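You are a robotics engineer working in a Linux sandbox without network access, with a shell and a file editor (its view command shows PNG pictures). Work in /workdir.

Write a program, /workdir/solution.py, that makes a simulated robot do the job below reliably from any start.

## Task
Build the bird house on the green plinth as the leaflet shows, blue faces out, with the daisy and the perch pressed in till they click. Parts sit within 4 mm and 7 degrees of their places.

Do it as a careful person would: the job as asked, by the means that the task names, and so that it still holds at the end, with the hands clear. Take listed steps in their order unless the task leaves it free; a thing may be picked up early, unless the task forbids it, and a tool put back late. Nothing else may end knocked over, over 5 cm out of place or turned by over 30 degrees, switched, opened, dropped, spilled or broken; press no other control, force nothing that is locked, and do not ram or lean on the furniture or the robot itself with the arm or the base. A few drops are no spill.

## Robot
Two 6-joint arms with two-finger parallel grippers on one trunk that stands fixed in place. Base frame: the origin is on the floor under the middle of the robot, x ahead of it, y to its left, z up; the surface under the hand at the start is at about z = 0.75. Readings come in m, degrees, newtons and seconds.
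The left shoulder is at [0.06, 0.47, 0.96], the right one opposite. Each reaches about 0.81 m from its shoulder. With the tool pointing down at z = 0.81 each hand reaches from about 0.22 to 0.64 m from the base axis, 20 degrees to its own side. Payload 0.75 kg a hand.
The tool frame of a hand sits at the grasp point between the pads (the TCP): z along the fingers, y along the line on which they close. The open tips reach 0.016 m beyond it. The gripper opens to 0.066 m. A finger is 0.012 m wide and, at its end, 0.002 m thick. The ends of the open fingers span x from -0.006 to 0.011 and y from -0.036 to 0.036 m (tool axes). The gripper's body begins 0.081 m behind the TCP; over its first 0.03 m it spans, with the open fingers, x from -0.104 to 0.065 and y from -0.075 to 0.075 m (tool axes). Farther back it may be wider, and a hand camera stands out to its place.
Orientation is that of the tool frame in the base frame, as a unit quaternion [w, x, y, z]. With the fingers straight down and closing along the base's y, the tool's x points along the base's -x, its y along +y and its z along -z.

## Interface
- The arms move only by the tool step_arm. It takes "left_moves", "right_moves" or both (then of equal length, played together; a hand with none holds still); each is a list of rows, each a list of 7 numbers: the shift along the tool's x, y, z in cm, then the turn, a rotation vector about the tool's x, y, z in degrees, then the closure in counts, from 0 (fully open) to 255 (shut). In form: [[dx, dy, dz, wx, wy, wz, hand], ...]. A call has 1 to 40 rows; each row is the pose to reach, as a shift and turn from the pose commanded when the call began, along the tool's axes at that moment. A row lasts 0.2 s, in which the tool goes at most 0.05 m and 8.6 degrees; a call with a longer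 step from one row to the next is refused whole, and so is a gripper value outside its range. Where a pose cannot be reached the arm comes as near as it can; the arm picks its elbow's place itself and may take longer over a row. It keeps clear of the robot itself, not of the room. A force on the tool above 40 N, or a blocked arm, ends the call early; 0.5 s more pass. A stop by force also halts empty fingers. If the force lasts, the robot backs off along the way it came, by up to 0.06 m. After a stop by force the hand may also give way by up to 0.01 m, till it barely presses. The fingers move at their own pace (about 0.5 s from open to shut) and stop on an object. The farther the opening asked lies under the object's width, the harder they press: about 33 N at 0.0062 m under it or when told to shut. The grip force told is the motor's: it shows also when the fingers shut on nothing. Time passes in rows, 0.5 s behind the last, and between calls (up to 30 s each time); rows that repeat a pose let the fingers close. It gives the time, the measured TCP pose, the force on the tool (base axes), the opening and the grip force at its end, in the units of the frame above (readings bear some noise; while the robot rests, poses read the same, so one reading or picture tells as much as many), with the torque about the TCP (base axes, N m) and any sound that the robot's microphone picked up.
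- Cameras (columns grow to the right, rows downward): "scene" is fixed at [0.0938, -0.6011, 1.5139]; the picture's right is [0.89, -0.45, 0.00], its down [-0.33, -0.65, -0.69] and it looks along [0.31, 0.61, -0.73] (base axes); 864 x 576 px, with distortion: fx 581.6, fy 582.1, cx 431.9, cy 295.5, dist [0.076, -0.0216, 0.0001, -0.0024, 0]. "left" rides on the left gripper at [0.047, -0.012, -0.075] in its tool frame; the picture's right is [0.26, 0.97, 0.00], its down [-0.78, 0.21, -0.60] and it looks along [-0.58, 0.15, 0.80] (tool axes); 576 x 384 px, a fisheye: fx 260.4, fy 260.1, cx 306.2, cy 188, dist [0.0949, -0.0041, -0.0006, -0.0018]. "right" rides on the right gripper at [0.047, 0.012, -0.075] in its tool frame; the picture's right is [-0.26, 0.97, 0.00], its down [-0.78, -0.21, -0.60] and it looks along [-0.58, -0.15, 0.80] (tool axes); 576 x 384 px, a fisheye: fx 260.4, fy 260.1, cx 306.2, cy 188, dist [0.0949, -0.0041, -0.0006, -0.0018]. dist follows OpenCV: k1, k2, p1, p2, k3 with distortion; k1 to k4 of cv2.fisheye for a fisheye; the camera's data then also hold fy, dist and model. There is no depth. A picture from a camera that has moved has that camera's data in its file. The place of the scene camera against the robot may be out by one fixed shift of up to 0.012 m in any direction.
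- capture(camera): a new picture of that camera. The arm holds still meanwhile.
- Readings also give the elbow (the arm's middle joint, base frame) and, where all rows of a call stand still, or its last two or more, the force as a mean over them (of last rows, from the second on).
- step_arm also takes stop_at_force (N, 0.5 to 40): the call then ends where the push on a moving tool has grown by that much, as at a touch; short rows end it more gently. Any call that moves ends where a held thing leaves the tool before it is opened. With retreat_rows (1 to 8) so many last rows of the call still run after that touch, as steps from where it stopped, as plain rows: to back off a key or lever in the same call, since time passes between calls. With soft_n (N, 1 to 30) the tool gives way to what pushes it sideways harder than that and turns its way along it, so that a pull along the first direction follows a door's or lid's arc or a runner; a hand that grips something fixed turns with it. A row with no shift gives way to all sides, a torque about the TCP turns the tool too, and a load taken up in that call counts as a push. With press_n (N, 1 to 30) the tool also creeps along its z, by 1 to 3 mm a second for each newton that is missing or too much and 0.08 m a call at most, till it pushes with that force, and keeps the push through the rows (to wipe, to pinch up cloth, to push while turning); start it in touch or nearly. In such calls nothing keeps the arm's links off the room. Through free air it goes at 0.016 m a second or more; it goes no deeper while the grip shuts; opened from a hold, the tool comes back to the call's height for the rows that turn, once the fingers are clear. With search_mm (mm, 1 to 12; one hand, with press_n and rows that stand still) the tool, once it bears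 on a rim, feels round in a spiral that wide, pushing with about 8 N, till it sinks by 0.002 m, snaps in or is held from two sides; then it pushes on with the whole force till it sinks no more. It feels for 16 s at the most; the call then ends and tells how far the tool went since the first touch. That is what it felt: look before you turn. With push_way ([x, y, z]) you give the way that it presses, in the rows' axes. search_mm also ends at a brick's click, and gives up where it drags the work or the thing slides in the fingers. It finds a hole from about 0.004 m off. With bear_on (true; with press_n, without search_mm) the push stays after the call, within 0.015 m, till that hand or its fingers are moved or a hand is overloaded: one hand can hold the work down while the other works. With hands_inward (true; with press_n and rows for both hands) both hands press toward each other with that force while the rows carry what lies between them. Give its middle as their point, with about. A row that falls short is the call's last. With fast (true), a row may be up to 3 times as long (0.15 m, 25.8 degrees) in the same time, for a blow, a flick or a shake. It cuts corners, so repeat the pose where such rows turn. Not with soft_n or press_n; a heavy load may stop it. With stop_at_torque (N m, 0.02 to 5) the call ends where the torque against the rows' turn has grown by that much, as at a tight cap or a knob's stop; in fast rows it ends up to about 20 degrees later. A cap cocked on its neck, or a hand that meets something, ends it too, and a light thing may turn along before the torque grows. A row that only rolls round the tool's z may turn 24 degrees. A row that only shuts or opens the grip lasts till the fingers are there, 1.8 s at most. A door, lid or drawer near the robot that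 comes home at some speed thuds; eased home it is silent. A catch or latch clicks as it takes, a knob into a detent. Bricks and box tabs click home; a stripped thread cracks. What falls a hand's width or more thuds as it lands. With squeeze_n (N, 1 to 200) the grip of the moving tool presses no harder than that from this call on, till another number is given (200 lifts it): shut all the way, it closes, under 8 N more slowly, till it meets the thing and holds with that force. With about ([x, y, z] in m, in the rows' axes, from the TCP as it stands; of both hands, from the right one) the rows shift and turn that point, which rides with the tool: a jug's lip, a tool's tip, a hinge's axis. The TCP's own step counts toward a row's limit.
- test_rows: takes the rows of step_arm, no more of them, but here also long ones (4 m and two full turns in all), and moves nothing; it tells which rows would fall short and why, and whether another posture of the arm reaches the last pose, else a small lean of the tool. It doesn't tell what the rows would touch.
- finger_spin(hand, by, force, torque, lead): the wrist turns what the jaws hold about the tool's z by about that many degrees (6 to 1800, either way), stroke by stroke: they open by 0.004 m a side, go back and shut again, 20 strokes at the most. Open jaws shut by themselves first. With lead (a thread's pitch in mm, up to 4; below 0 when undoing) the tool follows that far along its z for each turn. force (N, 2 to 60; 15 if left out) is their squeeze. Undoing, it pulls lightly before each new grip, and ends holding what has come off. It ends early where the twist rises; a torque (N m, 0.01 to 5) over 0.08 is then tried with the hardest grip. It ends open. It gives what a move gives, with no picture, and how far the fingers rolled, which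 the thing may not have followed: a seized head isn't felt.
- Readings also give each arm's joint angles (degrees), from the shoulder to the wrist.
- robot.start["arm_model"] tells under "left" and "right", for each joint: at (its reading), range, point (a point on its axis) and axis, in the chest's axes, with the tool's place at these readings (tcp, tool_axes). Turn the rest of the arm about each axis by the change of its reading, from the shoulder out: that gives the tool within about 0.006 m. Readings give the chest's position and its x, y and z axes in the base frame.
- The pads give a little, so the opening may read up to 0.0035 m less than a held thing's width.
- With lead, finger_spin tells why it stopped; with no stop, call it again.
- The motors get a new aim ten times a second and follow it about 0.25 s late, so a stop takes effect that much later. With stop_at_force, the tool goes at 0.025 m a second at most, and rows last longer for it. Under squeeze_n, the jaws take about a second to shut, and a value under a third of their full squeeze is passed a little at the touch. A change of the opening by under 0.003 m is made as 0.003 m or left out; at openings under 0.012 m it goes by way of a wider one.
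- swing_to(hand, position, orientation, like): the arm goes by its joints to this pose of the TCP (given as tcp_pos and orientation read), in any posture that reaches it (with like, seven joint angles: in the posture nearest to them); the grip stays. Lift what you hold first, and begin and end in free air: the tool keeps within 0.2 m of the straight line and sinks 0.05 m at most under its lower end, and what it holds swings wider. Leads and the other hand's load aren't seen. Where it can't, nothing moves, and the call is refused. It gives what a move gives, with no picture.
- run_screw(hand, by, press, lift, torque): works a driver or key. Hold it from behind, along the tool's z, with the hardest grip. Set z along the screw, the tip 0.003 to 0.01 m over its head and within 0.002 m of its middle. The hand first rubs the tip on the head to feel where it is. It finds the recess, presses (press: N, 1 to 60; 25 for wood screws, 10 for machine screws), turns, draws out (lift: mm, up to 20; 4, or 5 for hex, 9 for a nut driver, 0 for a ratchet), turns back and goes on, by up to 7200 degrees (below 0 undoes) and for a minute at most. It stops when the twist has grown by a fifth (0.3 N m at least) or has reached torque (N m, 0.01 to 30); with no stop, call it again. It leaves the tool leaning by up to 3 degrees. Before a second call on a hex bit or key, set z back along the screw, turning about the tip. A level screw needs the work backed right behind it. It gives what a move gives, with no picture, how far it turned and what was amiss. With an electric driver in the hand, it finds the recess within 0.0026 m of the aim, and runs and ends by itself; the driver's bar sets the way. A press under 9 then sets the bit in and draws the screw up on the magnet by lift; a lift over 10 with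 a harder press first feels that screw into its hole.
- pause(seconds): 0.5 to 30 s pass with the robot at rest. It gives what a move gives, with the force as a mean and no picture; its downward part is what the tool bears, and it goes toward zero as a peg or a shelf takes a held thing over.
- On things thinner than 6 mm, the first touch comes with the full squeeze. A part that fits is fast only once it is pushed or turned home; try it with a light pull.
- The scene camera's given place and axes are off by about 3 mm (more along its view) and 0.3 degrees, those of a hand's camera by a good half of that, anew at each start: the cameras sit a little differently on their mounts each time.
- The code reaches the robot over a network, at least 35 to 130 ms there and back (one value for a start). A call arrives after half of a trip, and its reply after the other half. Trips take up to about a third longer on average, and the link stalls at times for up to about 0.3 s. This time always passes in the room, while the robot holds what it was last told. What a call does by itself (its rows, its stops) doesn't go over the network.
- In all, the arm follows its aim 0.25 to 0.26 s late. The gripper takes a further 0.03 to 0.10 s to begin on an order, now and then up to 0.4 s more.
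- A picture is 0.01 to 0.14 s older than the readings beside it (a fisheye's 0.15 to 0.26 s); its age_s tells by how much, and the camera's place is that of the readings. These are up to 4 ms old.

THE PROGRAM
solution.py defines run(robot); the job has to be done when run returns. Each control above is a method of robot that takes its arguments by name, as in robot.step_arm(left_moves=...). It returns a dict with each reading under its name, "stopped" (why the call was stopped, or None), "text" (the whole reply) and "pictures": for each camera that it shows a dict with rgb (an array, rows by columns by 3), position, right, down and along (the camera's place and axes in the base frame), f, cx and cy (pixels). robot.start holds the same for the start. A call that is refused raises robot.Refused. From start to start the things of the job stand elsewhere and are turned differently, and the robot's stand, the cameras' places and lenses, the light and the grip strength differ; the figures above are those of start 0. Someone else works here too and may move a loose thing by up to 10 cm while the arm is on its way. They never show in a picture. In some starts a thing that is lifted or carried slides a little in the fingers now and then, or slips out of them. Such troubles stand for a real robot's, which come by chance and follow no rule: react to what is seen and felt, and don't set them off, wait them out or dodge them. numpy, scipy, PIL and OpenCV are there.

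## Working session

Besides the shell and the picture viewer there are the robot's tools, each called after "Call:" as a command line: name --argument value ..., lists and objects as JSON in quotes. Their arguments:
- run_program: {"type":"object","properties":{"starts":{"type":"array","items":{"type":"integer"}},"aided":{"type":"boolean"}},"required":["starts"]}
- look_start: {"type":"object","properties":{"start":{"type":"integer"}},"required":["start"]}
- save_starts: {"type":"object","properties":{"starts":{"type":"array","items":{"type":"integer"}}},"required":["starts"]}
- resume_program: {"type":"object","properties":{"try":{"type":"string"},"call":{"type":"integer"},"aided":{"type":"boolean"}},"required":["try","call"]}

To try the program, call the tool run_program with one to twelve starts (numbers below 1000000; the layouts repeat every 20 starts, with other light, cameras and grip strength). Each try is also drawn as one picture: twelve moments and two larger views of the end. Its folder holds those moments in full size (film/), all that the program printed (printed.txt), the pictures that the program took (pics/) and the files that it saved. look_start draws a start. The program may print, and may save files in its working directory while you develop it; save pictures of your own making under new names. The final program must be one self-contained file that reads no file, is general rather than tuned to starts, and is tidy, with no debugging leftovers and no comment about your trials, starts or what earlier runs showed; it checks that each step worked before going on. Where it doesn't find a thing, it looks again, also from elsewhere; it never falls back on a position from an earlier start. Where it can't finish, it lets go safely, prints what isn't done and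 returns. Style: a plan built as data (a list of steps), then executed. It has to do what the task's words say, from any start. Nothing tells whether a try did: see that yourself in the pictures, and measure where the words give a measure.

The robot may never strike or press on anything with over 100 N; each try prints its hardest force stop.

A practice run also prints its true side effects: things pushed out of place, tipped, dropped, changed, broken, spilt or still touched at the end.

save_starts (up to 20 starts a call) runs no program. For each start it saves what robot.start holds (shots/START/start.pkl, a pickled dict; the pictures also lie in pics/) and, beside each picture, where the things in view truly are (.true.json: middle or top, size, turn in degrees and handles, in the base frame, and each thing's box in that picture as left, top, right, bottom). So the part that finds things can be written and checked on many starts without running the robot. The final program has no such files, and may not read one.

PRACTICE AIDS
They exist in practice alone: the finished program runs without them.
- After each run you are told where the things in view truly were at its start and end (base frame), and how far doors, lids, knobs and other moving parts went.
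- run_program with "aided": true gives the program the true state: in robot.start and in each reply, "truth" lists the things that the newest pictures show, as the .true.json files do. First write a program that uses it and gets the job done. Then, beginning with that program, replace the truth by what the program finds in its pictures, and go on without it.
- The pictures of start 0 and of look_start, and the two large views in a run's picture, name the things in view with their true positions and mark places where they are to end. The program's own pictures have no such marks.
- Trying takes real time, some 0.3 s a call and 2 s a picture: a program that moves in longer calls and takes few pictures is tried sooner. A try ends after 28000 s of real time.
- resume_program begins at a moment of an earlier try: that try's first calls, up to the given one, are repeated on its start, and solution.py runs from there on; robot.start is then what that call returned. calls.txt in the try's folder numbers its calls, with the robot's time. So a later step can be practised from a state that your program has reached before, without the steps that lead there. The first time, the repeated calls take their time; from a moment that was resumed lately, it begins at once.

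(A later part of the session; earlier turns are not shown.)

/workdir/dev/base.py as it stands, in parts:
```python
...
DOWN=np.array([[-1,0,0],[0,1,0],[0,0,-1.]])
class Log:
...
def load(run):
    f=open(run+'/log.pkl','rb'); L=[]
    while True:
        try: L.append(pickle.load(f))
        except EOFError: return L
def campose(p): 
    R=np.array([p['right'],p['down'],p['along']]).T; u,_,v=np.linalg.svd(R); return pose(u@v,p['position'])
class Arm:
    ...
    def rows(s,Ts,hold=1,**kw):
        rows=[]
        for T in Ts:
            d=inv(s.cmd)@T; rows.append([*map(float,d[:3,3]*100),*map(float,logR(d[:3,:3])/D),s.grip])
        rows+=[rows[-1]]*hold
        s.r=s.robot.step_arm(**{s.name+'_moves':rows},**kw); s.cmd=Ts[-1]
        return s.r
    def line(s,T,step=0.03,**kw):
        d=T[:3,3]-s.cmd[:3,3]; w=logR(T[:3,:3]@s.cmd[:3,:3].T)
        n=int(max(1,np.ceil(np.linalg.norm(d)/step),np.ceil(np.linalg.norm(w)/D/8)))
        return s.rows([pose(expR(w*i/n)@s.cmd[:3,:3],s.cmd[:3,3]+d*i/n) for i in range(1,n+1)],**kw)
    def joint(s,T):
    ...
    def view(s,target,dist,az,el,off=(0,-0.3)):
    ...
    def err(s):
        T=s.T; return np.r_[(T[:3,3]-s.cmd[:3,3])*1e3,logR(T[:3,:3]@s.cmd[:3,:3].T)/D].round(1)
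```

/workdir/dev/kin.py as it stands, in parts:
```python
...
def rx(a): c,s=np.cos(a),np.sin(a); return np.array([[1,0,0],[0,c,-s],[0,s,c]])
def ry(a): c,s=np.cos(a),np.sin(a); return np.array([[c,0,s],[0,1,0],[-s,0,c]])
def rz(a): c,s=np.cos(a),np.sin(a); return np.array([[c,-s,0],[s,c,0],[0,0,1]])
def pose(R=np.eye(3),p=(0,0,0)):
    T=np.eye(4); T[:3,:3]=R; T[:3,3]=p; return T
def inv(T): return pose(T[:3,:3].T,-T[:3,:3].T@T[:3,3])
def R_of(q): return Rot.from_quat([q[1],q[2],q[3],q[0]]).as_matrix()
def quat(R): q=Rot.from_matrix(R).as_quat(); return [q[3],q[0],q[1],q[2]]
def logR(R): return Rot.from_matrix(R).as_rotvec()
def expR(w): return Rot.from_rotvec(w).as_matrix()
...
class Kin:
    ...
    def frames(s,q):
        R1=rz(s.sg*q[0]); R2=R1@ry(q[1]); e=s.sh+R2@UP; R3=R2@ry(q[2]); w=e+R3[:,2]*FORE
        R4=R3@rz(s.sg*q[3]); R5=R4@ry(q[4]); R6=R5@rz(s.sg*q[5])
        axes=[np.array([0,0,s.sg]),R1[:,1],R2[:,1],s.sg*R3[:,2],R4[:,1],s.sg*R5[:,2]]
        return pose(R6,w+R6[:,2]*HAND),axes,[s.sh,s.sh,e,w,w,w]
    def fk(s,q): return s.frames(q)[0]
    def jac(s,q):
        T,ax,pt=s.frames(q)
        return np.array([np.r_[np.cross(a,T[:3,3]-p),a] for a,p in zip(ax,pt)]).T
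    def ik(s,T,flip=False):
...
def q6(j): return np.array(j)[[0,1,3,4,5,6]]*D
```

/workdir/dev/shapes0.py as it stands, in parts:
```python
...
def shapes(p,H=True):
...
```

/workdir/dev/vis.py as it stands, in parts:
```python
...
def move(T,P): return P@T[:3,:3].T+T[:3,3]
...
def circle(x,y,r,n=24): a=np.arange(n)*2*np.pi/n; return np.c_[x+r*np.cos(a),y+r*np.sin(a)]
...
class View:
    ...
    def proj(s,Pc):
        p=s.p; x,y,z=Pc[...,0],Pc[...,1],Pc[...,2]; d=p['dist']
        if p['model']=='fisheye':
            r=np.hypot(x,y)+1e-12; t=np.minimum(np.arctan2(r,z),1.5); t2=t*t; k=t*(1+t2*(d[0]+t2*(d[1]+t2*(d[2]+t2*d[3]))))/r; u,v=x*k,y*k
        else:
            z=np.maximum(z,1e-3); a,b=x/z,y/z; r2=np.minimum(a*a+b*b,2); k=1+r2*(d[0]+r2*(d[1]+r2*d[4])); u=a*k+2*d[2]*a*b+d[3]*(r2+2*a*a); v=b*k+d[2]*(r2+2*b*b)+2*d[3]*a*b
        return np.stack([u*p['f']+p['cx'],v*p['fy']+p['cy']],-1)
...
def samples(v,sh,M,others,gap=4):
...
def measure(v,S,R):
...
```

View /workdir/tmp/a.jpg

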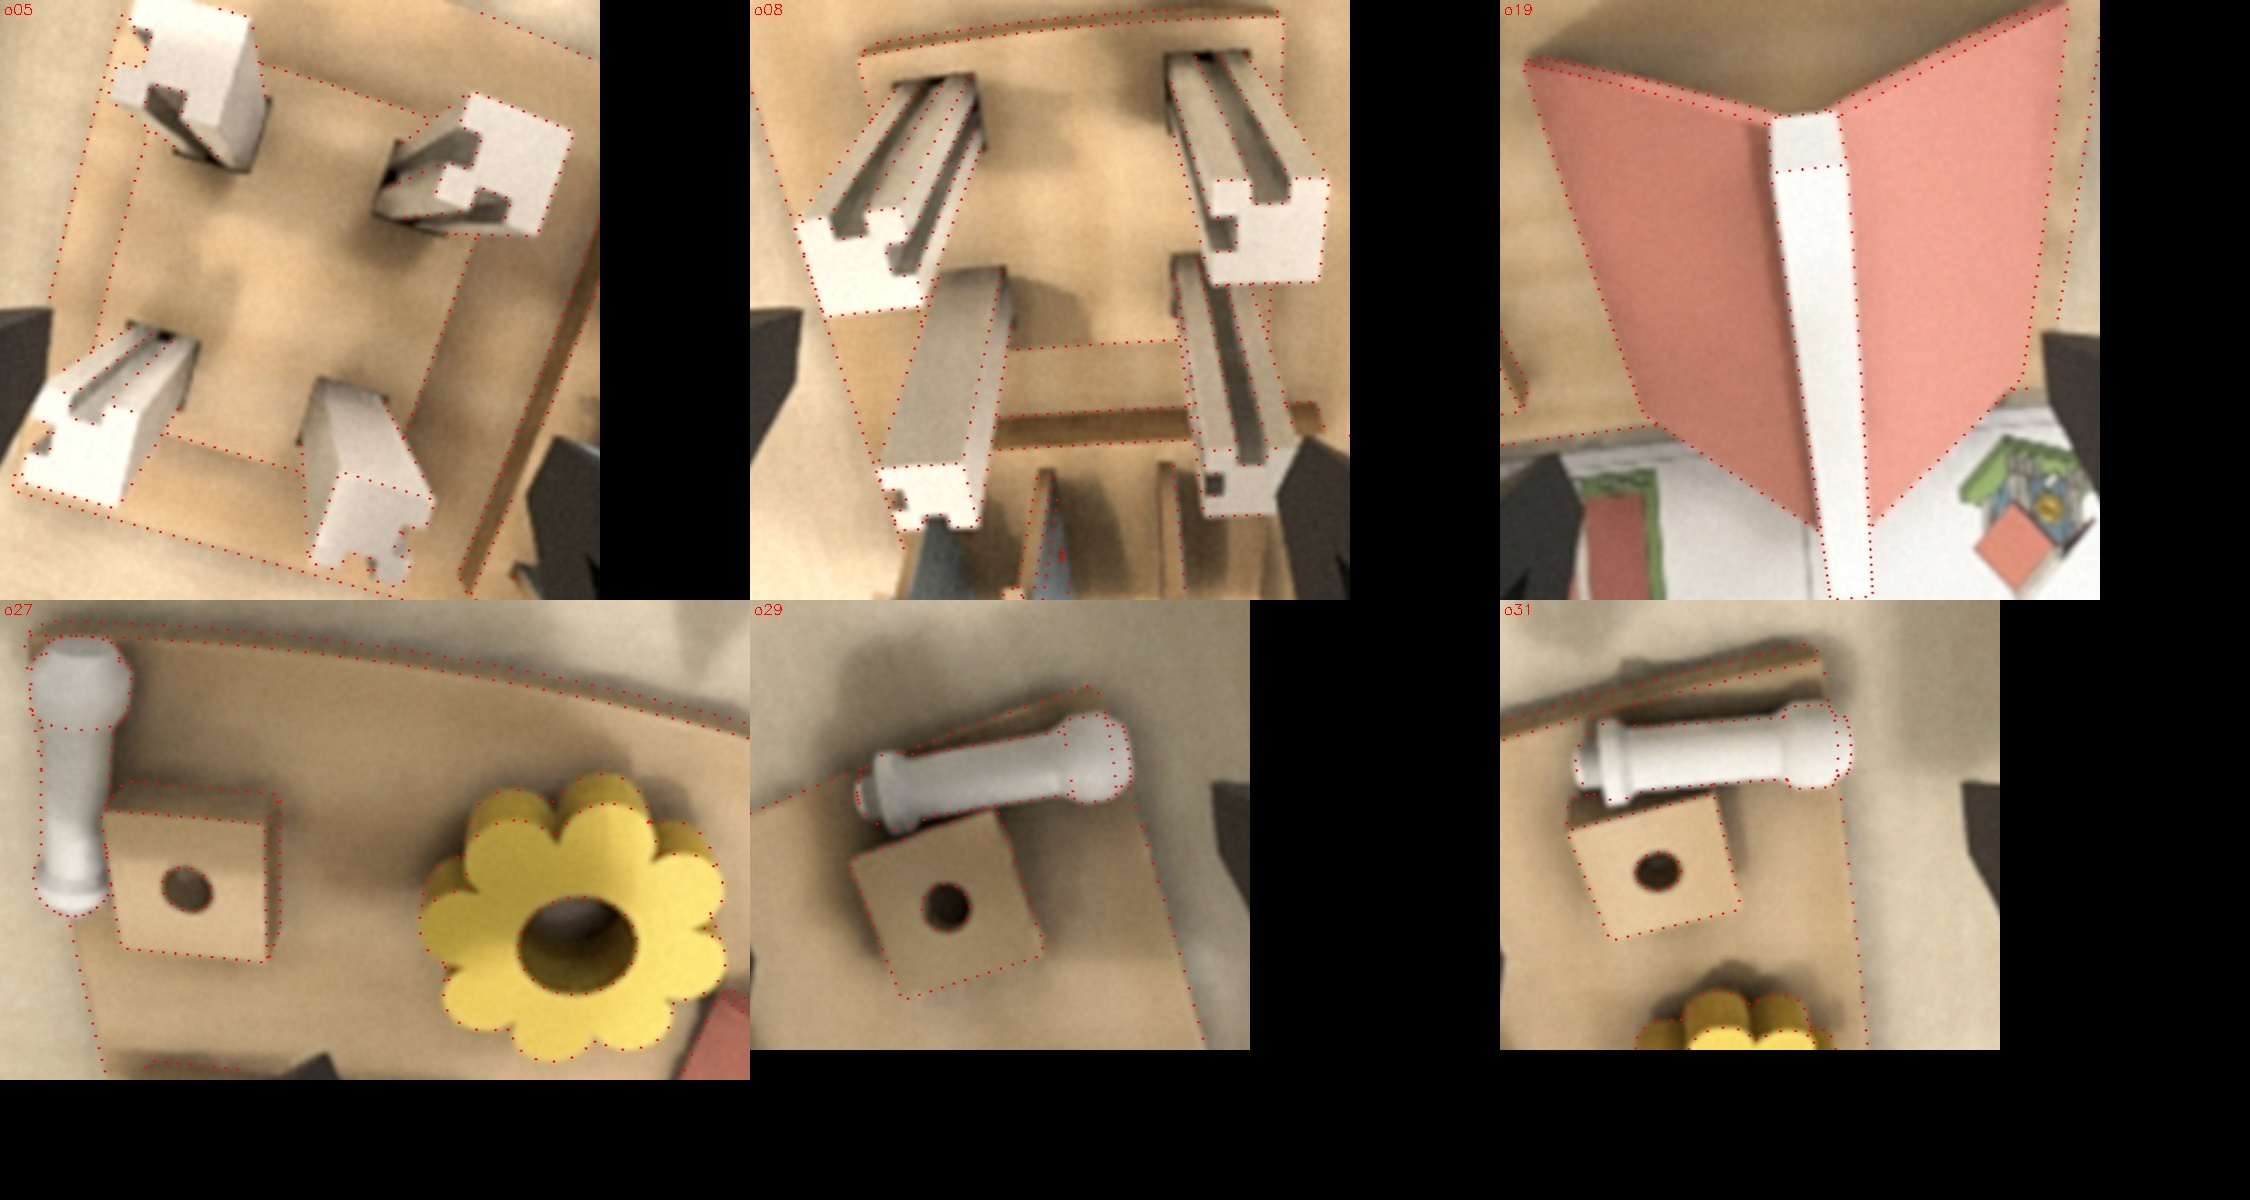

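```bash
cd /workdir
cat > tmp/err.py <<'E'
import sys; sys.path.insert(0,'dev')
from base import *
from scipy.optimize import least_squares
V,B,par=pickle.load(open('tmp/V1.pkl','rb'))
for arm in ('left','right'):
    k=Kin(arm); Ds=[d for d in V if d['arm']==arm]
    X=np.median([inv(k.fk(d['q']))@d['C0'] for d in Ds],0); u,_,v=np.linalg.svd(X[:3,:3]); X[:3,:3]=u@v
    for d in Ds:
        q=k.ik(d['C0']@inv(X)); qt=k.ik(d['C']@inv(X)); d['q']=q
        T,ax,pt=k.frames(q); ms=[(0.8,(pt[1]+pt[2])/2,2),(0.8,(pt[2]+pt[3])/2,4),(0.9,pt[3]+T[:3,2]*0.09+T[:3,0]*-0.01,6)]
        d['tau']=np.array([sum(ax[j]@np.cross(c-pt[j],[0,0,-9.8*m]) for m,c,n in ms if j<n) for j in range(6)])
        print(arm[0],(q/D).round(0),((qt-q)/D).round(2),d['tau'].round(2))
    def res(x):
        r=[]
        for d in Ds:
            E=inv(d['C'])@k.fk(d['q']+x[:6]*D+x[6:12]*D*d['tau'])@X@pose(expR(x[15:18]*D),x[12:15]*1e-3); r+=[*E[:3,3]*1e3,*logR(E[:3,:3])/D*4]
        return np.r_[r,x[:12]*0.05,x[12:15]/3,x[15:]/0.3]
    s=least_squares(res,np.zeros(18),loss='soft_l1'); print(s.x.round(2)); print((res(s.x)[:-18].reshape(-1,6)/[1,1,1,4,4,4]).std(0).round(2))
E
python3 tmp/err.py
```

```text
l [ 46.  58.  29.   8. 101.  34.] [ 1.44  0.48 -0.56 -3.19 -1.16  2.29] [ 0.    9.65  3.78 -0.06 -0.03  0.  ]
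l [ 57.  32.  79. -13.  59.  56.] [ 1.39  0.56 -1.04 -2.99 -0.77  2.27] [0.   8.08 3.77 0.2  0.18 0.  ]
l [49. 31. 79.  0. 60. -8.] [ 1.68  0.67 -1.11 -3.2  -1.04  2.68] [ 0.    8.06  3.81 -0.02  0.22 -0.  ]
l [ 46.  39.  64.   3.  74. -60.] [ 1.89  0.5  -0.73 -3.07 -1.25  2.87] [ 0.    8.66  3.82 -0.12  0.09 -0.  ]
l [ 57.  49.  48. -10.  84.  86.] [ 1.28  0.11 -0.22 -2.87 -1.02  2.27] [ 0.    9.25  3.78  0.22 -0.02 -0.  ]
l [22. 23. 80. 12. 88. 28.] [ 1.37  0.08  0.12 -3.16 -1.43  2.23] [ 0.    7.18  3.66 -0.12 -0.07  0.01]
l [ 34.   4. 106.  -5.  61.  23.] [ 1.61  0.34 -0.7  -3.23 -0.77  2.63] [ 0.    5.47  3.79  0.09  0.2  -0.  ]
l [ 42.  12.  97. -16.  71.  79.] [ 1.35  0.02 -0.24 -2.92 -0.86  2.32] [ 0.    6.16  3.66  0.27  0.02 -0.  ]
l [ 36.  22.  80.  -8.  84. 112.] [ 1.33 -0.45  0.63 -2.84 -1.23  2.4 ] [ 0.    7.08  3.62  0.19 -0.12 -0.  ]
l [ 22.  21.  82.   9.  80. 164.] [ 1.7  -0.98  1.57 -2.98 -1.88  2.5 ] [ 0.    6.95  3.58 -0.1  -0.14 -0.02]
l [ 35.  33.  65.  -8.  97. 158.] [ 1.54 -0.95  1.57 -2.69 -1.68  2.76] [ 0.    7.88  3.52  0.13 -0.27  0.  ]
l [ 11.   9.  98.  -1.  85. -12.] [ 1.68  0.06 -0.   -3.24 -1.25  2.69] [ 0.    5.73  3.6  -0.   -0.07  0.  ]
l [ 12. -26. 142.  -2.  38.   8.] [ 2.15 -0.45 -0.36 -4.21 -0.52  3.72] [0.   2.22 3.85 0.02 0.42 0.  ]
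l [ -5. -17. 132.  18.  51. -53.] [ 2.14 -0.63  0.19 -3.83 -1.52  3.35] [ 0.    3.05  3.73 -0.22  0.22 -0.  ]
l [  -8.    6.  104.   15.   76. -109.] [ 1.83 -1.1   1.19 -3.17 -1.9   2.78] [ 0.    5.39  3.48 -0.26 -0.12  0.  ]
l [  11.   13.   92.   -4.   82. -167.] [ 1.7  -0.84  1.19 -2.89 -1.34  2.6 ] [ 0.    6.13  3.51  0.04 -0.18  0.01]
l [   1.   14.   92.    6.   83. -145.] [ 1.74 -0.94  1.25 -3.06 -1.53  2.63] [ 0.    6.19  3.49 -0.12 -0.19  0.  ]
l [ 28. -13. 128. -20.  55.  55.] [ 1.79 -0.1  -0.38 -3.26 -0.49  2.82] [ 0.    3.45  3.67  0.25  0.16 -0.01]
[ 1.62 -0.91  4.02 -3.08 -1.25  2.58  0.    0.08 -1.    1.06  0.34 -0.28 -0.89  1.65  2.29 -0.09  0.15  0.12]
[0.9  0.4  1.09 0.12 0.16 0.15]
r [ 34.  41.  48.   8. 104.  17.] [-0.31  1.17 -2.86 -0.15  2.74  3.21] [ 0.    8.71  3.72 -0.08 -0.1   0.01]
r [ 50.   9. 104. -18.  54.  47.] [-0.29 -0.   -0.54 -0.09  1.36  2.65] [ 0.    5.95  3.75  0.22  0.21 -0.  ]
r [ 51.  28.  75. -15.  79.  86.] [-0.09  0.31 -1.15 -0.45  1.74  2.93] [ 0.    7.67  3.73  0.28 -0.02 -0.  ]
r [ 32.   5. 111.  10.  46. -27.] [-0.6   0.   -0.4   0.35  1.37  2.37] [ 0.    5.51  3.77 -0.12  0.32  0.  ]
r [ 27.  31.  84. -14.  78. -45.] [-0.29  0.59 -1.72 -0.04  2.27  2.5 ] [ 0.    7.58  3.36  0.11 -0.12  0.  ]
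r [ 24.   6. 128. -18.  23.  32.] [-0.15 -0.15 -0.04  0.11  0.77  2.76] [0.   5.05 3.15 0.09 0.35 0.  ]
r [ 10.  10. 119.  23.  38. -60.] [-0.56  0.29 -0.72  0.3   1.9   2.46] [ 0.    5.54  3.22 -0.19  0.17  0.  ]
r [  8.  22.  99.  18.  62. -97.] [-0.36  0.87 -1.78 -0.11  2.6   3.03] [ 0.    6.74  3.27 -0.25 -0.06  0.  ]
r [ 41.  25. 105. -15.  64. -38.] [-0.59 -0.01 -0.9   0.19  1.68  2.05] [ 0.    6.54  2.8   0.1  -0.14  0.  ]
r [ 32.   8. 132.  -3.  25.   4.] [-0.45 -0.25 -0.36  0.58  1.48  1.97] [ 0.    4.82  2.74  0.01  0.29 -0.  ]
r [ 25.  16. 119.  15.  45. -82.] [-0.63  0.13 -0.86  0.1   2.06  2.55] [ 0.    5.6   2.75 -0.16  0.    0.  ]
r [ 32.  18. 119. -19.  56. -43.] [-0.58 -0.16 -0.81  0.37  1.68  1.99] [ 0.    5.54  2.5   0.1  -0.13  0.  ]
r [ 20.   1. 143.  -5.  21.  18.] [ 0.04 -0.15 -0.99 -0.02  2.77  3.04] [0.   3.9  2.54 0.03 0.29 0.  ]
r [ 10.  10. 128.  15.  45. -96.] [-0.28  0.15 -1.21 -0.58  2.5   3.41] [ 0.    4.85  2.55 -0.16 -0.06  0.  ]
[-0.26  0.97 -0.79 -0.21  1.26  2.91  0.   -0.06  0.01 -0.83 -0.23  2.15 -0.58  1.82 -3.49 -0.06  0.21  0.15]
[0.84 1.   0.63 0.23 0.18 0.11]
```

```bash
cd /workdir
cat > tmp/id.py <<'E'
import sys; sys.path.insert(0,'dev')
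from base import *
L=load('runs/003_start0'); st=L[0][2]
for arm in ('left','right'):
    k=Kin(arm); rows=[]
    from scipy.optimize import least_squares
    calls=[(kw[arm+'_moves'][-1],r) for n,kw,r in L if n=='step_arm' and arm+'_moves' in kw and kw[arm+'_moves'][-1]==(kw[arm+'_moves']+[0])[-2]]
    allc=[(kw[arm+'_moves'],r) for n,kw,r in L if n=='step_arm' and arm+'_moves' in kw]
    def data(x):
        cmd=pose(DOWN,st[arm+'_tcp_pos'])@pose(expR(x[3:6]*D),x[:3]*1e-3); out=[]
        for m,r in allc:
            a=np.array(m[-1]); cmd=cmd@pose(expR(a[3:6]*D),a[:3]/100)
            q=q6(r[arm+'_joint angles']); T=pose(R_of(r[arm+'_orientation']),r[arm+'_tcp_pos']); qc=k.ik(cmd)
            tau=k.jac(q).T@np.r_[r[arm+'_ft_force'],r[arm+'_ft_torque']]
            T,ax,pt=k.frames(q); ms=[(0.8,(pt[1]+pt[2])/2,2),(0.8,(pt[2]+pt[3])/2,4),(0.9,pt[3]+T[:3,2]*0.09+T[:3,0]*-0.01,6)]
            g=np.array([sum(ax[j]@np.cross(c-pt[j],[0,0,-9.8*m]) for m,c,n in ms if j<n) for j in range(6)])
            out.append(np.r_[((q-qc+np.pi)%(2*np.pi)-np.pi)/D,tau,g])
        return np.array(out)
    def res(x):
        d=data(x); return np.r_[(d[:,:6]-d[:,6:12]*x[6:12]-d[:,12:]*x[12:18]).ravel(),x*1e-3]
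    s=least_squares(res,np.zeros(18),loss='soft_l1',f_scale=0.1); d=data(s.x)
    print(arm,'cmd0',s.x[:6].round(2),'deg/Nm',s.x[6:12].round(3),'grav',s.x[12:].round(3),'res',res(s.x)[:-18].reshape(-1,6).std(0).round(2))
    print(np.percentile(d[:,6:12],[5,25,75,95],axis=0).round(2)); print(np.percentile(d[:,:6],[5,25,75,95],axis=0).round(2))
    if arm=='left': print(d[-46:-14,:12].round(2))
E
python3 tmp/id.py
```

```text
left cmd0 [ 0.25 -0.11 -5.94  0.04 -0.08  0.23] deg/Nm [ 0.056  0.243  0.245 -0.239 -0.138 -0.593] grav [ 0.     0.112  0.117  0.894  0.623 25.955] res [0.14 0.67 0.76 0.11 0.43 0.23]
[[-0.59 -1.14 -2.44 -0.26 -1.63 -0.04]
 [-0.23 -0.4  -1.28 -0.12 -0.61 -0.01]
 [ 0.18  0.98  1.41  0.06  0.46  0.02]
 [ 0.6   1.67  2.57  0.2   1.58  0.03]]
[[-0.29 -0.13 -0.26 -0.37 -0.46 -0.47]
 [-0.1   0.23  0.04 -0.25 -0.13 -0.09]
 [ 0.1   1.29  0.94  0.03  0.29  0.22]
 [ 0.22  1.96  1.36  0.25  0.42  0.39]]
[[ 0.1   0.07  1.29 -0.25  0.21  0.29  0.4   0.75  2.63 -0.29  1.8   0.  ]
 [ 0.18  0.23  0.94 -0.24  0.08  0.33  0.2   0.31  2.44 -0.21  1.69  0.03]
 [ 0.16  0.18  0.99 -0.24 -0.04  0.27  0.21  0.96  2.55 -0.32  1.45 -0.01]
 [ 0.14  0.23  0.94 -0.24 -0.16  0.31  0.8   0.04  2.25 -0.06  1.58  0.02]
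 [ 0.21  0.09  1.09 -0.24 -0.08  0.34  0.72  0.78  2.6  -0.11  1.56  0.03]
 [ 0.27  0.09  0.89 -0.23  0.07  0.42  0.72  1.1   2.83 -0.16  1.61  0.03]
 [ 0.12  0.09  1.2  -0.23 -0.18  0.29  0.73  0.96  2.5  -0.13  1.46  0.01]
 [ 0.05  0.24  0.84 -0.23 -0.06  0.15  0.59  0.66  2.38 -0.15  1.49  0.01]
 [-0.03  0.39  0.59 -0.23  0.17  0.12  0.15  1.01  1.97 -0.19  0.99  0.03]
 [-0.11  0.54  0.34 -0.23  0.29  0.08  0.31  0.5   1.41 -0.13  0.84 -0.  ]
 [-0.09  0.69  0.09 -0.24  0.42  0.14 -0.36 -0.19 -0.45 -0.04 -0.23  0.  ]
 [-0.06  0.83 -0.06 -0.24  0.44  0.11 -0.69 -0.81 -1.78  0.08 -0.94  0.  ]
 [-0.14  0.98 -0.11 -0.24  0.36  0.07 -0.17 -0.17 -1.53  0.17 -0.96  0.01]
 [-0.1   1.27 -0.11 -0.25  0.41 -0.01 -0.42 -0.83 -2.34  0.23 -1.33 -0.01]
 [-0.06  1.56 -0.2  -0.25  0.35  0.01 -0.76 -0.17 -2.26  0.05 -1.55 -0.04]
 [ 0.1   1.27  0.39 -0.25  0.11  0.09 -0.12  0.22 -1.01  0.06 -0.8  -0.  ]
 [ 0.19  1.3   0.17 -0.29  0.16  0.22  0.08  0.06 -1.48  0.2  -1.12 -0.04]
 [ 0.18  1.43 -0.05 -0.34  0.21  0.36 -0.04 -0.33 -2.27  0.23 -1.52 -0.02]
 [ 0.16  1.56 -0.07 -0.38  0.26  0.39 -0.06 -0.38 -2.37  0.25 -1.58 -0.04]
 [ 0.25  1.69 -0.29 -0.42  0.31  0.52 -0.41  0.02 -1.95  0.1  -1.43 -0.  ]
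 [ 0.03  1.95 -0.12 -0.31  0.31  0.28 -0.46 -0.17 -2.43  0.15 -1.65 -0.02]
 [ 0.11  2.1  -0.35 -0.4   0.41  0.35 -1.36 -0.06 -2.59 -0.08 -1.88 -0.01]
 [ 0.02  1.98 -0.13 -0.36  0.36  0.22 -0.36  0.73 -1.06 -0.03 -1.07 -0.02]
 [-0.07  1.75  0.08 -0.31  0.31  0.08 -0.25  1.23 -0.4  -0.08 -0.81 -0.03]
 [-0.06  1.62  0.3  -0.27  0.26  0.15 -0.18  0.97 -0.13 -0.07 -0.52 -0.01]
 [-0.15  1.49  0.51 -0.22  0.21  0.02 -0.09  0.95  0.1  -0.03 -0.35  0.01]
 [-0.24  1.36  0.73 -0.18  0.16 -0.01  0.18  1.49  1.11 -0.07  0.22  0.03]
 [-0.12  1.23  0.85 -0.14  0.11  0.06 -0.06  1.11  1.44 -0.17  0.55  0.02]
 [-0.2   0.87  0.99 -0.15  0.01 -0.11  0.53  1.18  1.59 -0.07  0.69 -0.02]
 [-0.17  0.61  0.84 -0.16 -0.   -0.07  0.36  0.64  1.89 -0.14  1.07  0.  ]
 [ 0.    0.87  0.29 -0.25  0.11  0.19 -0.42  0.22 -0.18 -0.1  -0.24 -0.01]
 [ 0.    0.93  0.39 -0.21  0.06  0.12 -0.16  0.66  1.03 -0.16  0.39  0.02]]
right cmd0 [ 0.4   1.14 -3.49  0.13  0.27 -0.39] deg/Nm [-0.021  0.443  0.284 -0.514 -0.13  -0.254] grav [-0.     0.044  0.065  0.059  0.549 19.316] res [0.16 0.65 0.5  0.19 0.38 0.35]
[[-0.33 -1.39 -2.   -0.18 -1.19 -0.04]
 [-0.12 -0.94 -1.18 -0.08 -0.38 -0.02]
 [ 0.2   1.1   1.16  0.09  0.13  0.01]
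 [ 0.48  1.66  2.6   0.21  1.66  0.02]]
[[-0.28 -0.62 -0.57 -0.29 -0.57 -0.43]
 [-0.08 -0.28 -0.19 -0.16 -0.18 -0.13]
 [ 0.08  0.89  0.76  0.12  0.33  0.28]
 [ 0.25  1.48  1.11  0.34  0.6   0.68]]
```

```bash
cd /workdir; cat > solution.py <<'E'
import sys; sys.path.insert(0,'/workdir/dev')
from base import *
def run(robot):
    robot=Log(robot)
    L=Arm(robot,'left'); R=Arm(robot,'right')
    R.joint(pose(DOWN,[0.3,-0.4,1.05]))
    T0=pose(ry(-25*D)@DOWN,[0.42,0.06,0.875])
    up=T0.copy(); up[2,3]=0.97; L.joint(up)
    L.r=robot.swing_to(hand='left',position=T0[:3,3].tolist(),orientation=quat(T0[:3,:3])); L.cmd=T0; print(L.err()); print(L.r['text'][:300])
    q0=L.k.ik(T0); out=[]
    for j,amp in enumerate((1,2.4,2,1.5,1.5,1.5)):
        for d in np.r_[np.arange(1,5)/4,np.arange(7,-9,-1)/8,np.arange(-7,5)/8,0]*amp:
            q=q0.copy(); q[j]+=d*D; L.rows([L.k.fk(q)],hold=2); c=robot.capture(camera='left')
            out.append((j,q,L.r,c['pictures']['left']))
    pickle.dump(out,open('sweep.pkl','wb'))
E
```

```text
(no output)
```

Call:
run_program --starts '[0]'

```text
start 0: the program ran to its end; ended at 260 s after 399 calls; force stops 0; side effects: none; picture: runs/004_start0/film.png
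truly, at the start (base frame, m): bird house plinth middle [0.429, 0.044, 0.763], turned -77.0 degrees; grooved post middle [0.388, 0.292, 0.82], turned -84.0 degrees; grooved post middle [0.467, 0.3, 0.82], turned 6.0 degrees; grooved post middle [0.394, 0.227, 0.82], turned -84.0 degrees; grooved post middle [0.474, 0.236, 0.82], turned -174.0 degrees; side wall middle [0.343, 0.408, 0.81], turned -84.0 degrees; side wall middle [0.391, 0.413, 0.81], turned -84.0 degrees; drilled gable middle [0.442, 0.418, 0.841], turned -84.0 degrees; plain gable middle [0.487, 0.423, 0.841], turned -84.0 degrees; picket fence middle [0.438, -0.333, 0.792], turned -90.0 degrees; picket fence middle [0.491, -0.333, 0.792], turned -90.0 degrees; pitched roof middle [0.452, -0.173, 0.809], turned -90.0 degrees; daisy ring middle [0.364, -0.285, 0.767], turned -90.0 degrees; perch peg middle [0.351, -0.373, 0.767], turned 79.0 degrees; parts board middle [0.432, -0.233, 0.761], turned -90.0 degrees; leaflet middle [0.65, -0.19, 0.883], turned -90.0 degrees
truly, at the end (base frame, m): bird house plinth middle [0.429, 0.044, 0.763], turned -77.0 degrees; grooved post middle [0.388, 0.292, 0.82], turned -84.0 degrees; grooved post middle [0.467, 0.3, 0.82], turned 6.0 degrees; grooved post middle [0.394, 0.227, 0.82], turned -84.0 degrees; grooved post middle [0.474, 0.236, 0.82], turned -174.0 degrees; side wall middle [0.343, 0.408, 0.81], turned -84.0 degrees; side wall middle [0.391, 0.413, 0.81], turned -84.0 degrees; drilled gable middle [0.442, 0.418, 0.841], turned -84.0 degrees; plain gable middle [0.487, 0.423, 0.841], turned -84.0 degrees; picket fence middle [0.438, -0.333, 0.792], turned -90.0 degrees; picket fence middle [0.491, -0.333, 0.792], turned -90.0 degrees;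 pitched roof middle [0.452, -0.173, 0.809], turned -90.0 degrees; daisy ring middle [0.364, -0.285, 0.767], turned -90.0 degrees; perch peg middle [0.351, -0.373, 0.767], turned 79.0 degrees; parts board middle [0.423, 0.336, 0.765], turned -84.0 degrees; parts board middle [0.432, -0.233, 0.761], turned -90.0 degrees
[-2.3 -0.5 -3.1  0.5  0.4 -0.1]
clock: 5.1
left_tcp_pos: [0.4177, 0.0595, 0.8719]
left_orientation: [0.213, 0.002, 0.977, 0.004]
left_ft_force: [0.9, -0.4, 2.2]
left_ft_torque: [0.1, 0.1, 0.1]
left_width: 0.0659
left_grip_force: 0.1
left_joint angles: [56.3, 34.6, 0.0, 78.8, -25.2, 55.3, 68.5]
left_elbow: [0.1821, 0.2869, 1.173]
r
```

```bash
cd /workdir; cat > dev/plot.py <<'E'
import cv2, numpy as np
def plot(series,title='',W=420,H=300,eq=False):
    im=np.full((H,W,3),255,np.uint8); xs=np.concatenate([s[0] for s in series]); ys=np.concatenate([s[1] for s in series])
    x0,x1,y0,y1=xs.min(),xs.max(),ys.min(),ys.max(); f=lambda x,y:(int(40+(x-x0)/(x1-x0+1e-9)*(W-50)),int(H-20-(y-y0)/(y1-y0+1e-9)*(H-40)))
    for lo,hi,ax in ((x0,x1,0),(y0,y1,1)):
        st=10**np.floor(np.log10((hi-lo+1e-9)/2)); st*=1 if (hi-lo)/st<8 else 2
        for t in np.arange(np.ceil(lo/st),hi/st+1e-9)*st:
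            a,b=(f(t,y0),f(t,y1)) if ax==0 else (f(x0,t),f(x1,t)); cv2.line(im,a,b,(220,220,220)); cv2.putText(im,f'{t:.3g}',(a[0]-10,H-5) if ax==0 else (2,a[1]+4),0,0.35,(0,0,0))
    for s,c in zip(series,[(255,0,0),(0,0,255),(0,150,0),(0,150,255),(150,0,150),(0,0,0)]*5):
        P=[f(x,y) for x,y in zip(s[0],s[1])]; cv2.polylines(im,[np.array(P)],False,c,1,cv2.LINE_AA)
        for p in P: cv2.circle(im,p,2,c,-1)
    cv2.putText(im,title,(45,14),0,0.45,(0,0,0)); return im
def grid(ims,cols):
    while len(ims)%cols: ims.append(np.zeros_like(ims[0]))
    return np.vstack([np.hstack(ims[i:i+cols]) for i in range(0,len(ims),cols)])
E
cat > tmp/sw.py <<'E'
import sys; sys.path.insert(0,'dev')
from base import *; from shapes0 import *; from plot import *
from scipy.optimize import least_squares
V,B,par=pickle.load(open('tmp/V1.pkl','rb')); S=shapes(par); sh=S['plinth']; T=B[0][1]
out=pickle.load(open('runs/004_start0/sweep.pkl','rb')); k=Kin('left')
X=np.mean([inv(k.fk(q6(r['left_joint angles'])))@campose(p) for j,q,r,p in out],0); u,_,v=np.linalg.svd(X[:3,:3]); X[:3,:3]=u@v
dq=np.array([1.4,0.4,-0.8,-3.0,-0.9,2.3])*D; rows=[]
for j,qc,r,p in out:
    q=k.ik(campose(p)@inv(X)); C=k.fk(q+dq)@X; v=View(p)
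    for R in (6,3,2):
        s=samples(v,sh,inv(C)@T,[]); o,w=measure(v,s,R); U=s['uv']+o[:,None]*s['n']; Pw=move(T,s['P'])
        f=lambda x:((v.proj(move(inv(C@pose(expR(x[3:]),x[:3])),Pw))-U)*s['n']).sum(1)*w
        x=least_squares(f,np.zeros(6),loss='cauchy',f_scale=R/5,x_scale=[1,1,1,5,5,5]).x; C=C@pose(expR(x[3:]),x[:3])
    qt=k.ik(C@inv(X)); dq=qt-q
    rows.append(np.r_[j,qc/D,q/D,qt/D,r['left_mean force'],r['left_ft_torque']])
rows=np.array(rows); np.save('tmp/sw.npy',rows); ims=[]
for j in range(6):
    d=rows[rows[:,0]==j]; c=d[:,1+j]-rows[-1,1+j]; a=d[:,7+j]-rows[-1,1+j]; t=d[:,13+j]-d[:,7+j]
    ims.append(plot([(c,a),(c,a+t-t.mean())],f'joint {j} read(blue) true(red) vs cmd'))
for j in range(6):
    d=rows[rows[:,0]==j]; c=d[:,1+j]-rows[-1,1+j]
    ims.append(plot([(c,d[:,19+i]) for i in range(3)]+[(c,d[:,22+i]*10) for i in range(3)],f'joint {j} F, 10M'))
cv2.imwrite('tmp/a.png',grid(ims,3))
E
python3 tmp/sw.py
```

```text
(no output)
```

View /workdir/tmp/a.png

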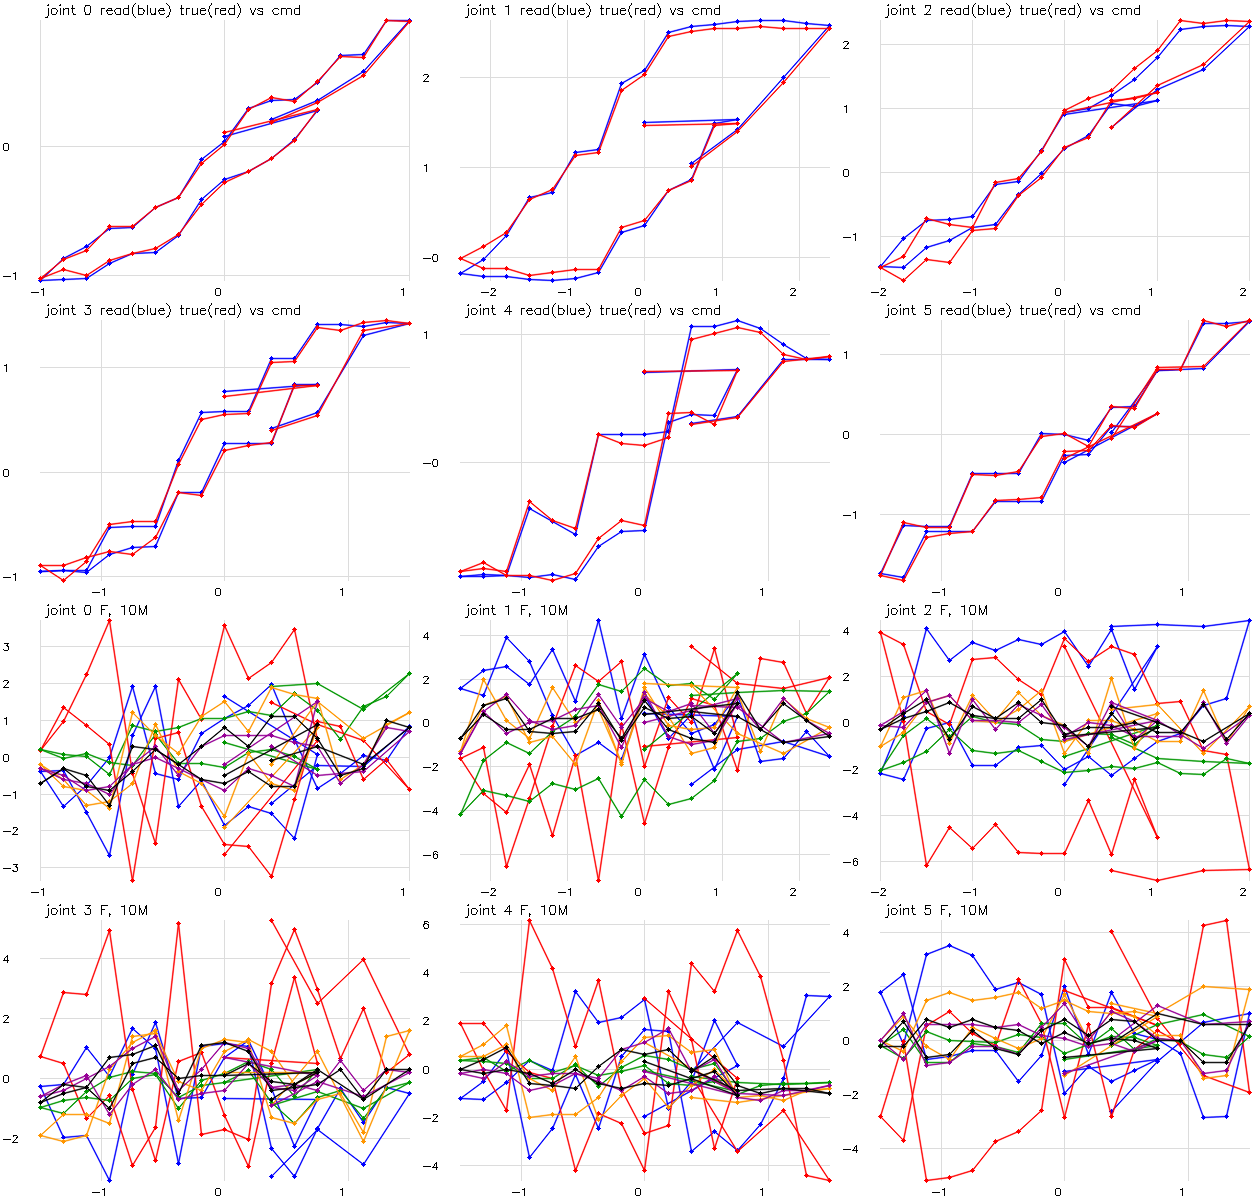

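```bash
cd /workdir
cat > solution.py <<'E'
import sys; sys.path.insert(0,'/workdir/dev')
from base import *
DQ={'left':np.array([1.62,-0.3,0.3,-3.08,-1.25,2.58])*D,'right':np.array([-0.3,0.45,-0.76,-0.1,1.5,2.7])*D}
def go(a,T,line=True,n=2):
    Tr=a.k.fk(a.k.ik(T)-DQ[a.name]); (a.line if line else a.joint)(Tr)
    for i in range(n):
        c=a.cmd.copy(); c[:3,3]+=Tr[:3,3]-a.T[:3,3]; a.line(c)
def grip(a,g):
    a.grip=g; a.rows([a.cmd],hold=4); print('width',a.r[a.name+'_width'],a.r[a.name+'_grip_force'])
def up(T,h): return pose(p=[0,0,h])@T
def run(robot):
    robot=Log(robot); V,B,par=pickle.load(open('/workdir/tmp/V1.pkl','rb'))
    L=Arm(robot,'left'); R=Arm(robot,'right')
    for a in (L,R):
        for g in (0,60,120,180,220,255):
            grip(a,g); robot.capture(camera=a.name)
        grip(a,0)
    def show(a,b,G,hold,c,views):
        go(a,hold,False,0); P=move(a.k.fk(a.q+DQ[a.name])@inv(G),np.array(c))
        for az,el,d in views:
            T=b.view(P,d,az,el,(0,-0.2))
            if T is None: print('no view',az,el); continue
            go(b,T,False,0); robot.capture(camera=b.name); print(b.r['stopped'],b.err())
        robot.capture(camera=a.name); robot.capture(camera='scene')
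    move=lambda T,p:T[:3,:3]@p+T[:3,3]
    def one(a,b,T,G,c,hold,views,op=0,lift=0.06,back=True):
        P=T@G; a.grip=op; go(a,up(P,0.1),False,0); go(a,up(P,0.03)); go(a,P); robot.capture(camera=a.name); grip(a,255); c0=a.cmd.copy(); robot.capture(camera=a.name)
        a.line(up(c0,0.15),step=0.01); c1=a.cmd.copy(); b0=b.cmd.copy()
        show(a,b,G,hold,c,views); b.joint(b0); a.joint(c1)
        a.line(up(c0,0.03),step=0.01); a.line(up(c0,0.002),step=0.004,stop_at_force=12); print('put',a.r['stopped'],a.err()); grip(a,op); a.line(up(c0,0.12))
    Gz=lambda z,yaw=0,t=0:pose(rz(yaw*D)@ry(t*D)@DOWN,[0,0,z])
    R.joint(pose(DOWN,[0.33,-0.3,1.05]))
    one(L,R,B[5][1],Gz(0.100,90),[0,0,0.005],pose(DOWN,[0.40,0.05,1.06]),[(250,10,0.14),(225,25,0.14)])
    one(L,R,B[9][1],Gz(0.135,0),[0,0,0.03],pose(rz(60*D)@DOWN,[0.40,0.07,1.09]),[(250,10,0.17),(225,25,0.17)],op=120)
    L.joint(pose(DOWN,[0.33,0.3,1.05]))
    one(R,L,B[14][1],Gz(0.022,90),[0,0,0.005],pose(rx(60*D)@rz(90*D)@DOWN,[0.40,-0.03,1.0]),[(110,20,0.13),(140,30,0.13)])
    one(R,L,B[11][1],Gz(0.052,0),[0,0,0.015],pose(rz(60*D)@DOWN,[0.40,-0.06,1.03]),[(110,10,0.14),(140,20,0.14)],op=120)
    one(R,L,B[13][1],Gz(0.098,90),[0,0,0.04],pose(rx(50*D)@rz(0*D)@DOWN,[0.40,-0.08,1.06]),[(110,15,0.22),(150,20,0.22)],op=60)
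E
```

```text
(no output)
```

Call:
run_program --starts '[0]' --aided true

```text
start 0: the program crashed; ended at 42 s after 38 calls; force stops 0; side effects: house post2 is still touched; picture: runs/005_start0/film.png
truly, at the start (base frame, m): bird house plinth middle [0.429, 0.044, 0.763], turned -77.0 degrees; grooved post middle [0.388, 0.292, 0.82], turned -84.0 degrees; grooved post middle [0.467, 0.3, 0.82], turned 6.0 degrees; grooved post middle [0.394, 0.227, 0.82], turned -84.0 degrees; grooved post middle [0.474, 0.236, 0.82], turned -174.0 degrees; side wall middle [0.343, 0.408, 0.81], turned -84.0 degrees; side wall middle [0.391, 0.413, 0.81], turned -84.0 degrees; drilled gable middle [0.442, 0.418, 0.841], turned -84.0 degrees; plain gable middle [0.487, 0.423, 0.841], turned -84.0 degrees; picket fence middle [0.438, -0.333, 0.792], turned -90.0 degrees; picket fence middle [0.491, -0.333, 0.792], turned -90.0 degrees; pitched roof middle [0.452, -0.173, 0.809], turned -90.0 degrees; daisy ring middle [0.364, -0.285, 0.767], turned -90.0 degrees; perch peg middle [0.351, -0.373, 0.767], turned 79.0 degrees; parts board middle [0.432, -0.233, 0.761], turned -90.0 degrees; leaflet middle [0.65, -0.19, 0.883], turned -90.0 degrees
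truly, at the end (base frame, m): bird house plinth middle [0.429, 0.044, 0.763], turned -77.0 degrees; grooved post middle [0.388, 0.292, 0.82], turned -84.0 degrees; grooved post middle [0.467, 0.3, 0.82], turned 6.0 degrees; grooved post middle [0.395, 0.227, 0.957], turned -84.0 degrees; grooved post middle [0.474, 0.236, 0.82], turned -174.0 degrees; side wall middle [0.343, 0.408, 0.81], turned -84.0 degrees; side wall middle [0.391, 0.413, 0.81], turned -84.0 degrees; drilled gable middle [0.442, 0.418, 0.841], turned -84.0 degrees; plain gable middle [0.487, 0.423, 0.841], turned -84.0 degrees; picket fence middle [0.438, -0.333, 0.792], turned -90.0 degrees; picket fence middle [0.491, -0.333, 0.792], turned -90.0 degrees; pitched roof middle [0.452, -0.173, 0.809], turned -90.0 degrees; daisy ring middle [0.364, -0.285, 0.767], turned -90.0 degrees; perch peg middle [0.351, -0.373, 0.767], turned 79.0 degrees; parts board middle [0.423, 0.336, 0.765], turned -84.0 degrees; parts board middle [0.432, -0.233, 0.761], turned -90.0 degrees
width 0.0659 0.1
width 0.05 0.0
width 0.035 0.1
width 0.019 0.1
width 0.0101 0.1
width 0.0 25.0
width 0.0659 0.1
width 0.0659 0.0
width 0.05 0.0
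width 0.035 0.1
width 0.019 0.0
width 0.0101 0.0
width 0.0 25.5
width 0.0659 0.0
width 0.0211 33.2
Traceback (most recent call last):
  File "solution.py", line 33, in run
    one(L,R,B[5][1],Gz(0.100,90),[0,0,0.005],pose(DOWN,[0.40,0.05,1.06]),[(250,10,0.14),(225,25,0.14)])
    ~~~^^^^^^^^^^^^^^^^^^^^^^^^^^^^^^^^^^^^^^^^^^^^^^^^^^^^^^^^^^^^^^^^^^^^^^^^^^^^^^^^^^^^^^^^^^^^^^^^
  File "solution.py", line 29, in one
    show(a,b,G,hold,c,views); b.joint(b0); a.joint(c1)
    ~~~~^^^^^^^^^^^^^^^^^^^^
  File "solution.py", line 19, in show
    go(a,hold,False,0); P=move(a.k.fk(a.q+DQ[a.name])@inv(G),np.array(c))
    ~~^^^^^^^^^^^^^^^^
  File "solution.py", line 5, in go
    Tr=a.k.fk(a.k.ik(T)-DQ[a.name]); (a.line if line else a.joint)(Tr)
              ~~~~~~~~~^~~~~~~~~~~
TypeError: unsupported operand type(s) for -: 'NoneType' and 'float'
```

```bash
cd /workdir; sed -i 's/pose(DOWN,\[0.40,0.05,1.06\])/pose(rz(60*D)@DOWN,[0.33,0.13,1.04])/; s/\[0.40,0.07,1.09\]/[0.33,0.16,1.08]/; s/\[0.40,-0.06,1.03\]/[0.33,-0.13,1.03]/; s/\[0.40,-0.03,1.0\]/[0.36,-0.05,1.0]/; s/\[0.40,-0.08,1.06\]/[0.36,-0.11,1.06]/' solution.py; python3 - <<'E'
import sys; sys.path.insert(0,'/workdir/dev')
from base import *
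for n,T in (('left',pose(rz(60*D)@DOWN,[0.33,0.13,1.04])),('left',pose(rz(60*D)@DOWN,[0.33,0.16,1.08])),('right',pose(rz(60*D)@DOWN,[0.33,-0.13,1.03])),('right',pose(rx(60*D)@rz(90*D)@DOWN,[0.36,-0.05,1.0])),('right',pose(rx(50*D)@DOWN,[0.36,-0.11,1.06]))): print(Kin(n).ik(T)/D)
E
```

```text
[ 51.5463  14.7998  74.2521  -0.      90.9481 111.5463]
[ 48.9452  10.5003  72.6699  -0.      96.8298 108.9452]
[51.5463 14.8    76.1617  0.     89.0383 -8.4537]
[  39.472    12.5431  105.2658   74.4983   43.9279 -100.2023]
[ 34.6084   2.4778 100.7566  50.1571  55.2019  12.6628]
```

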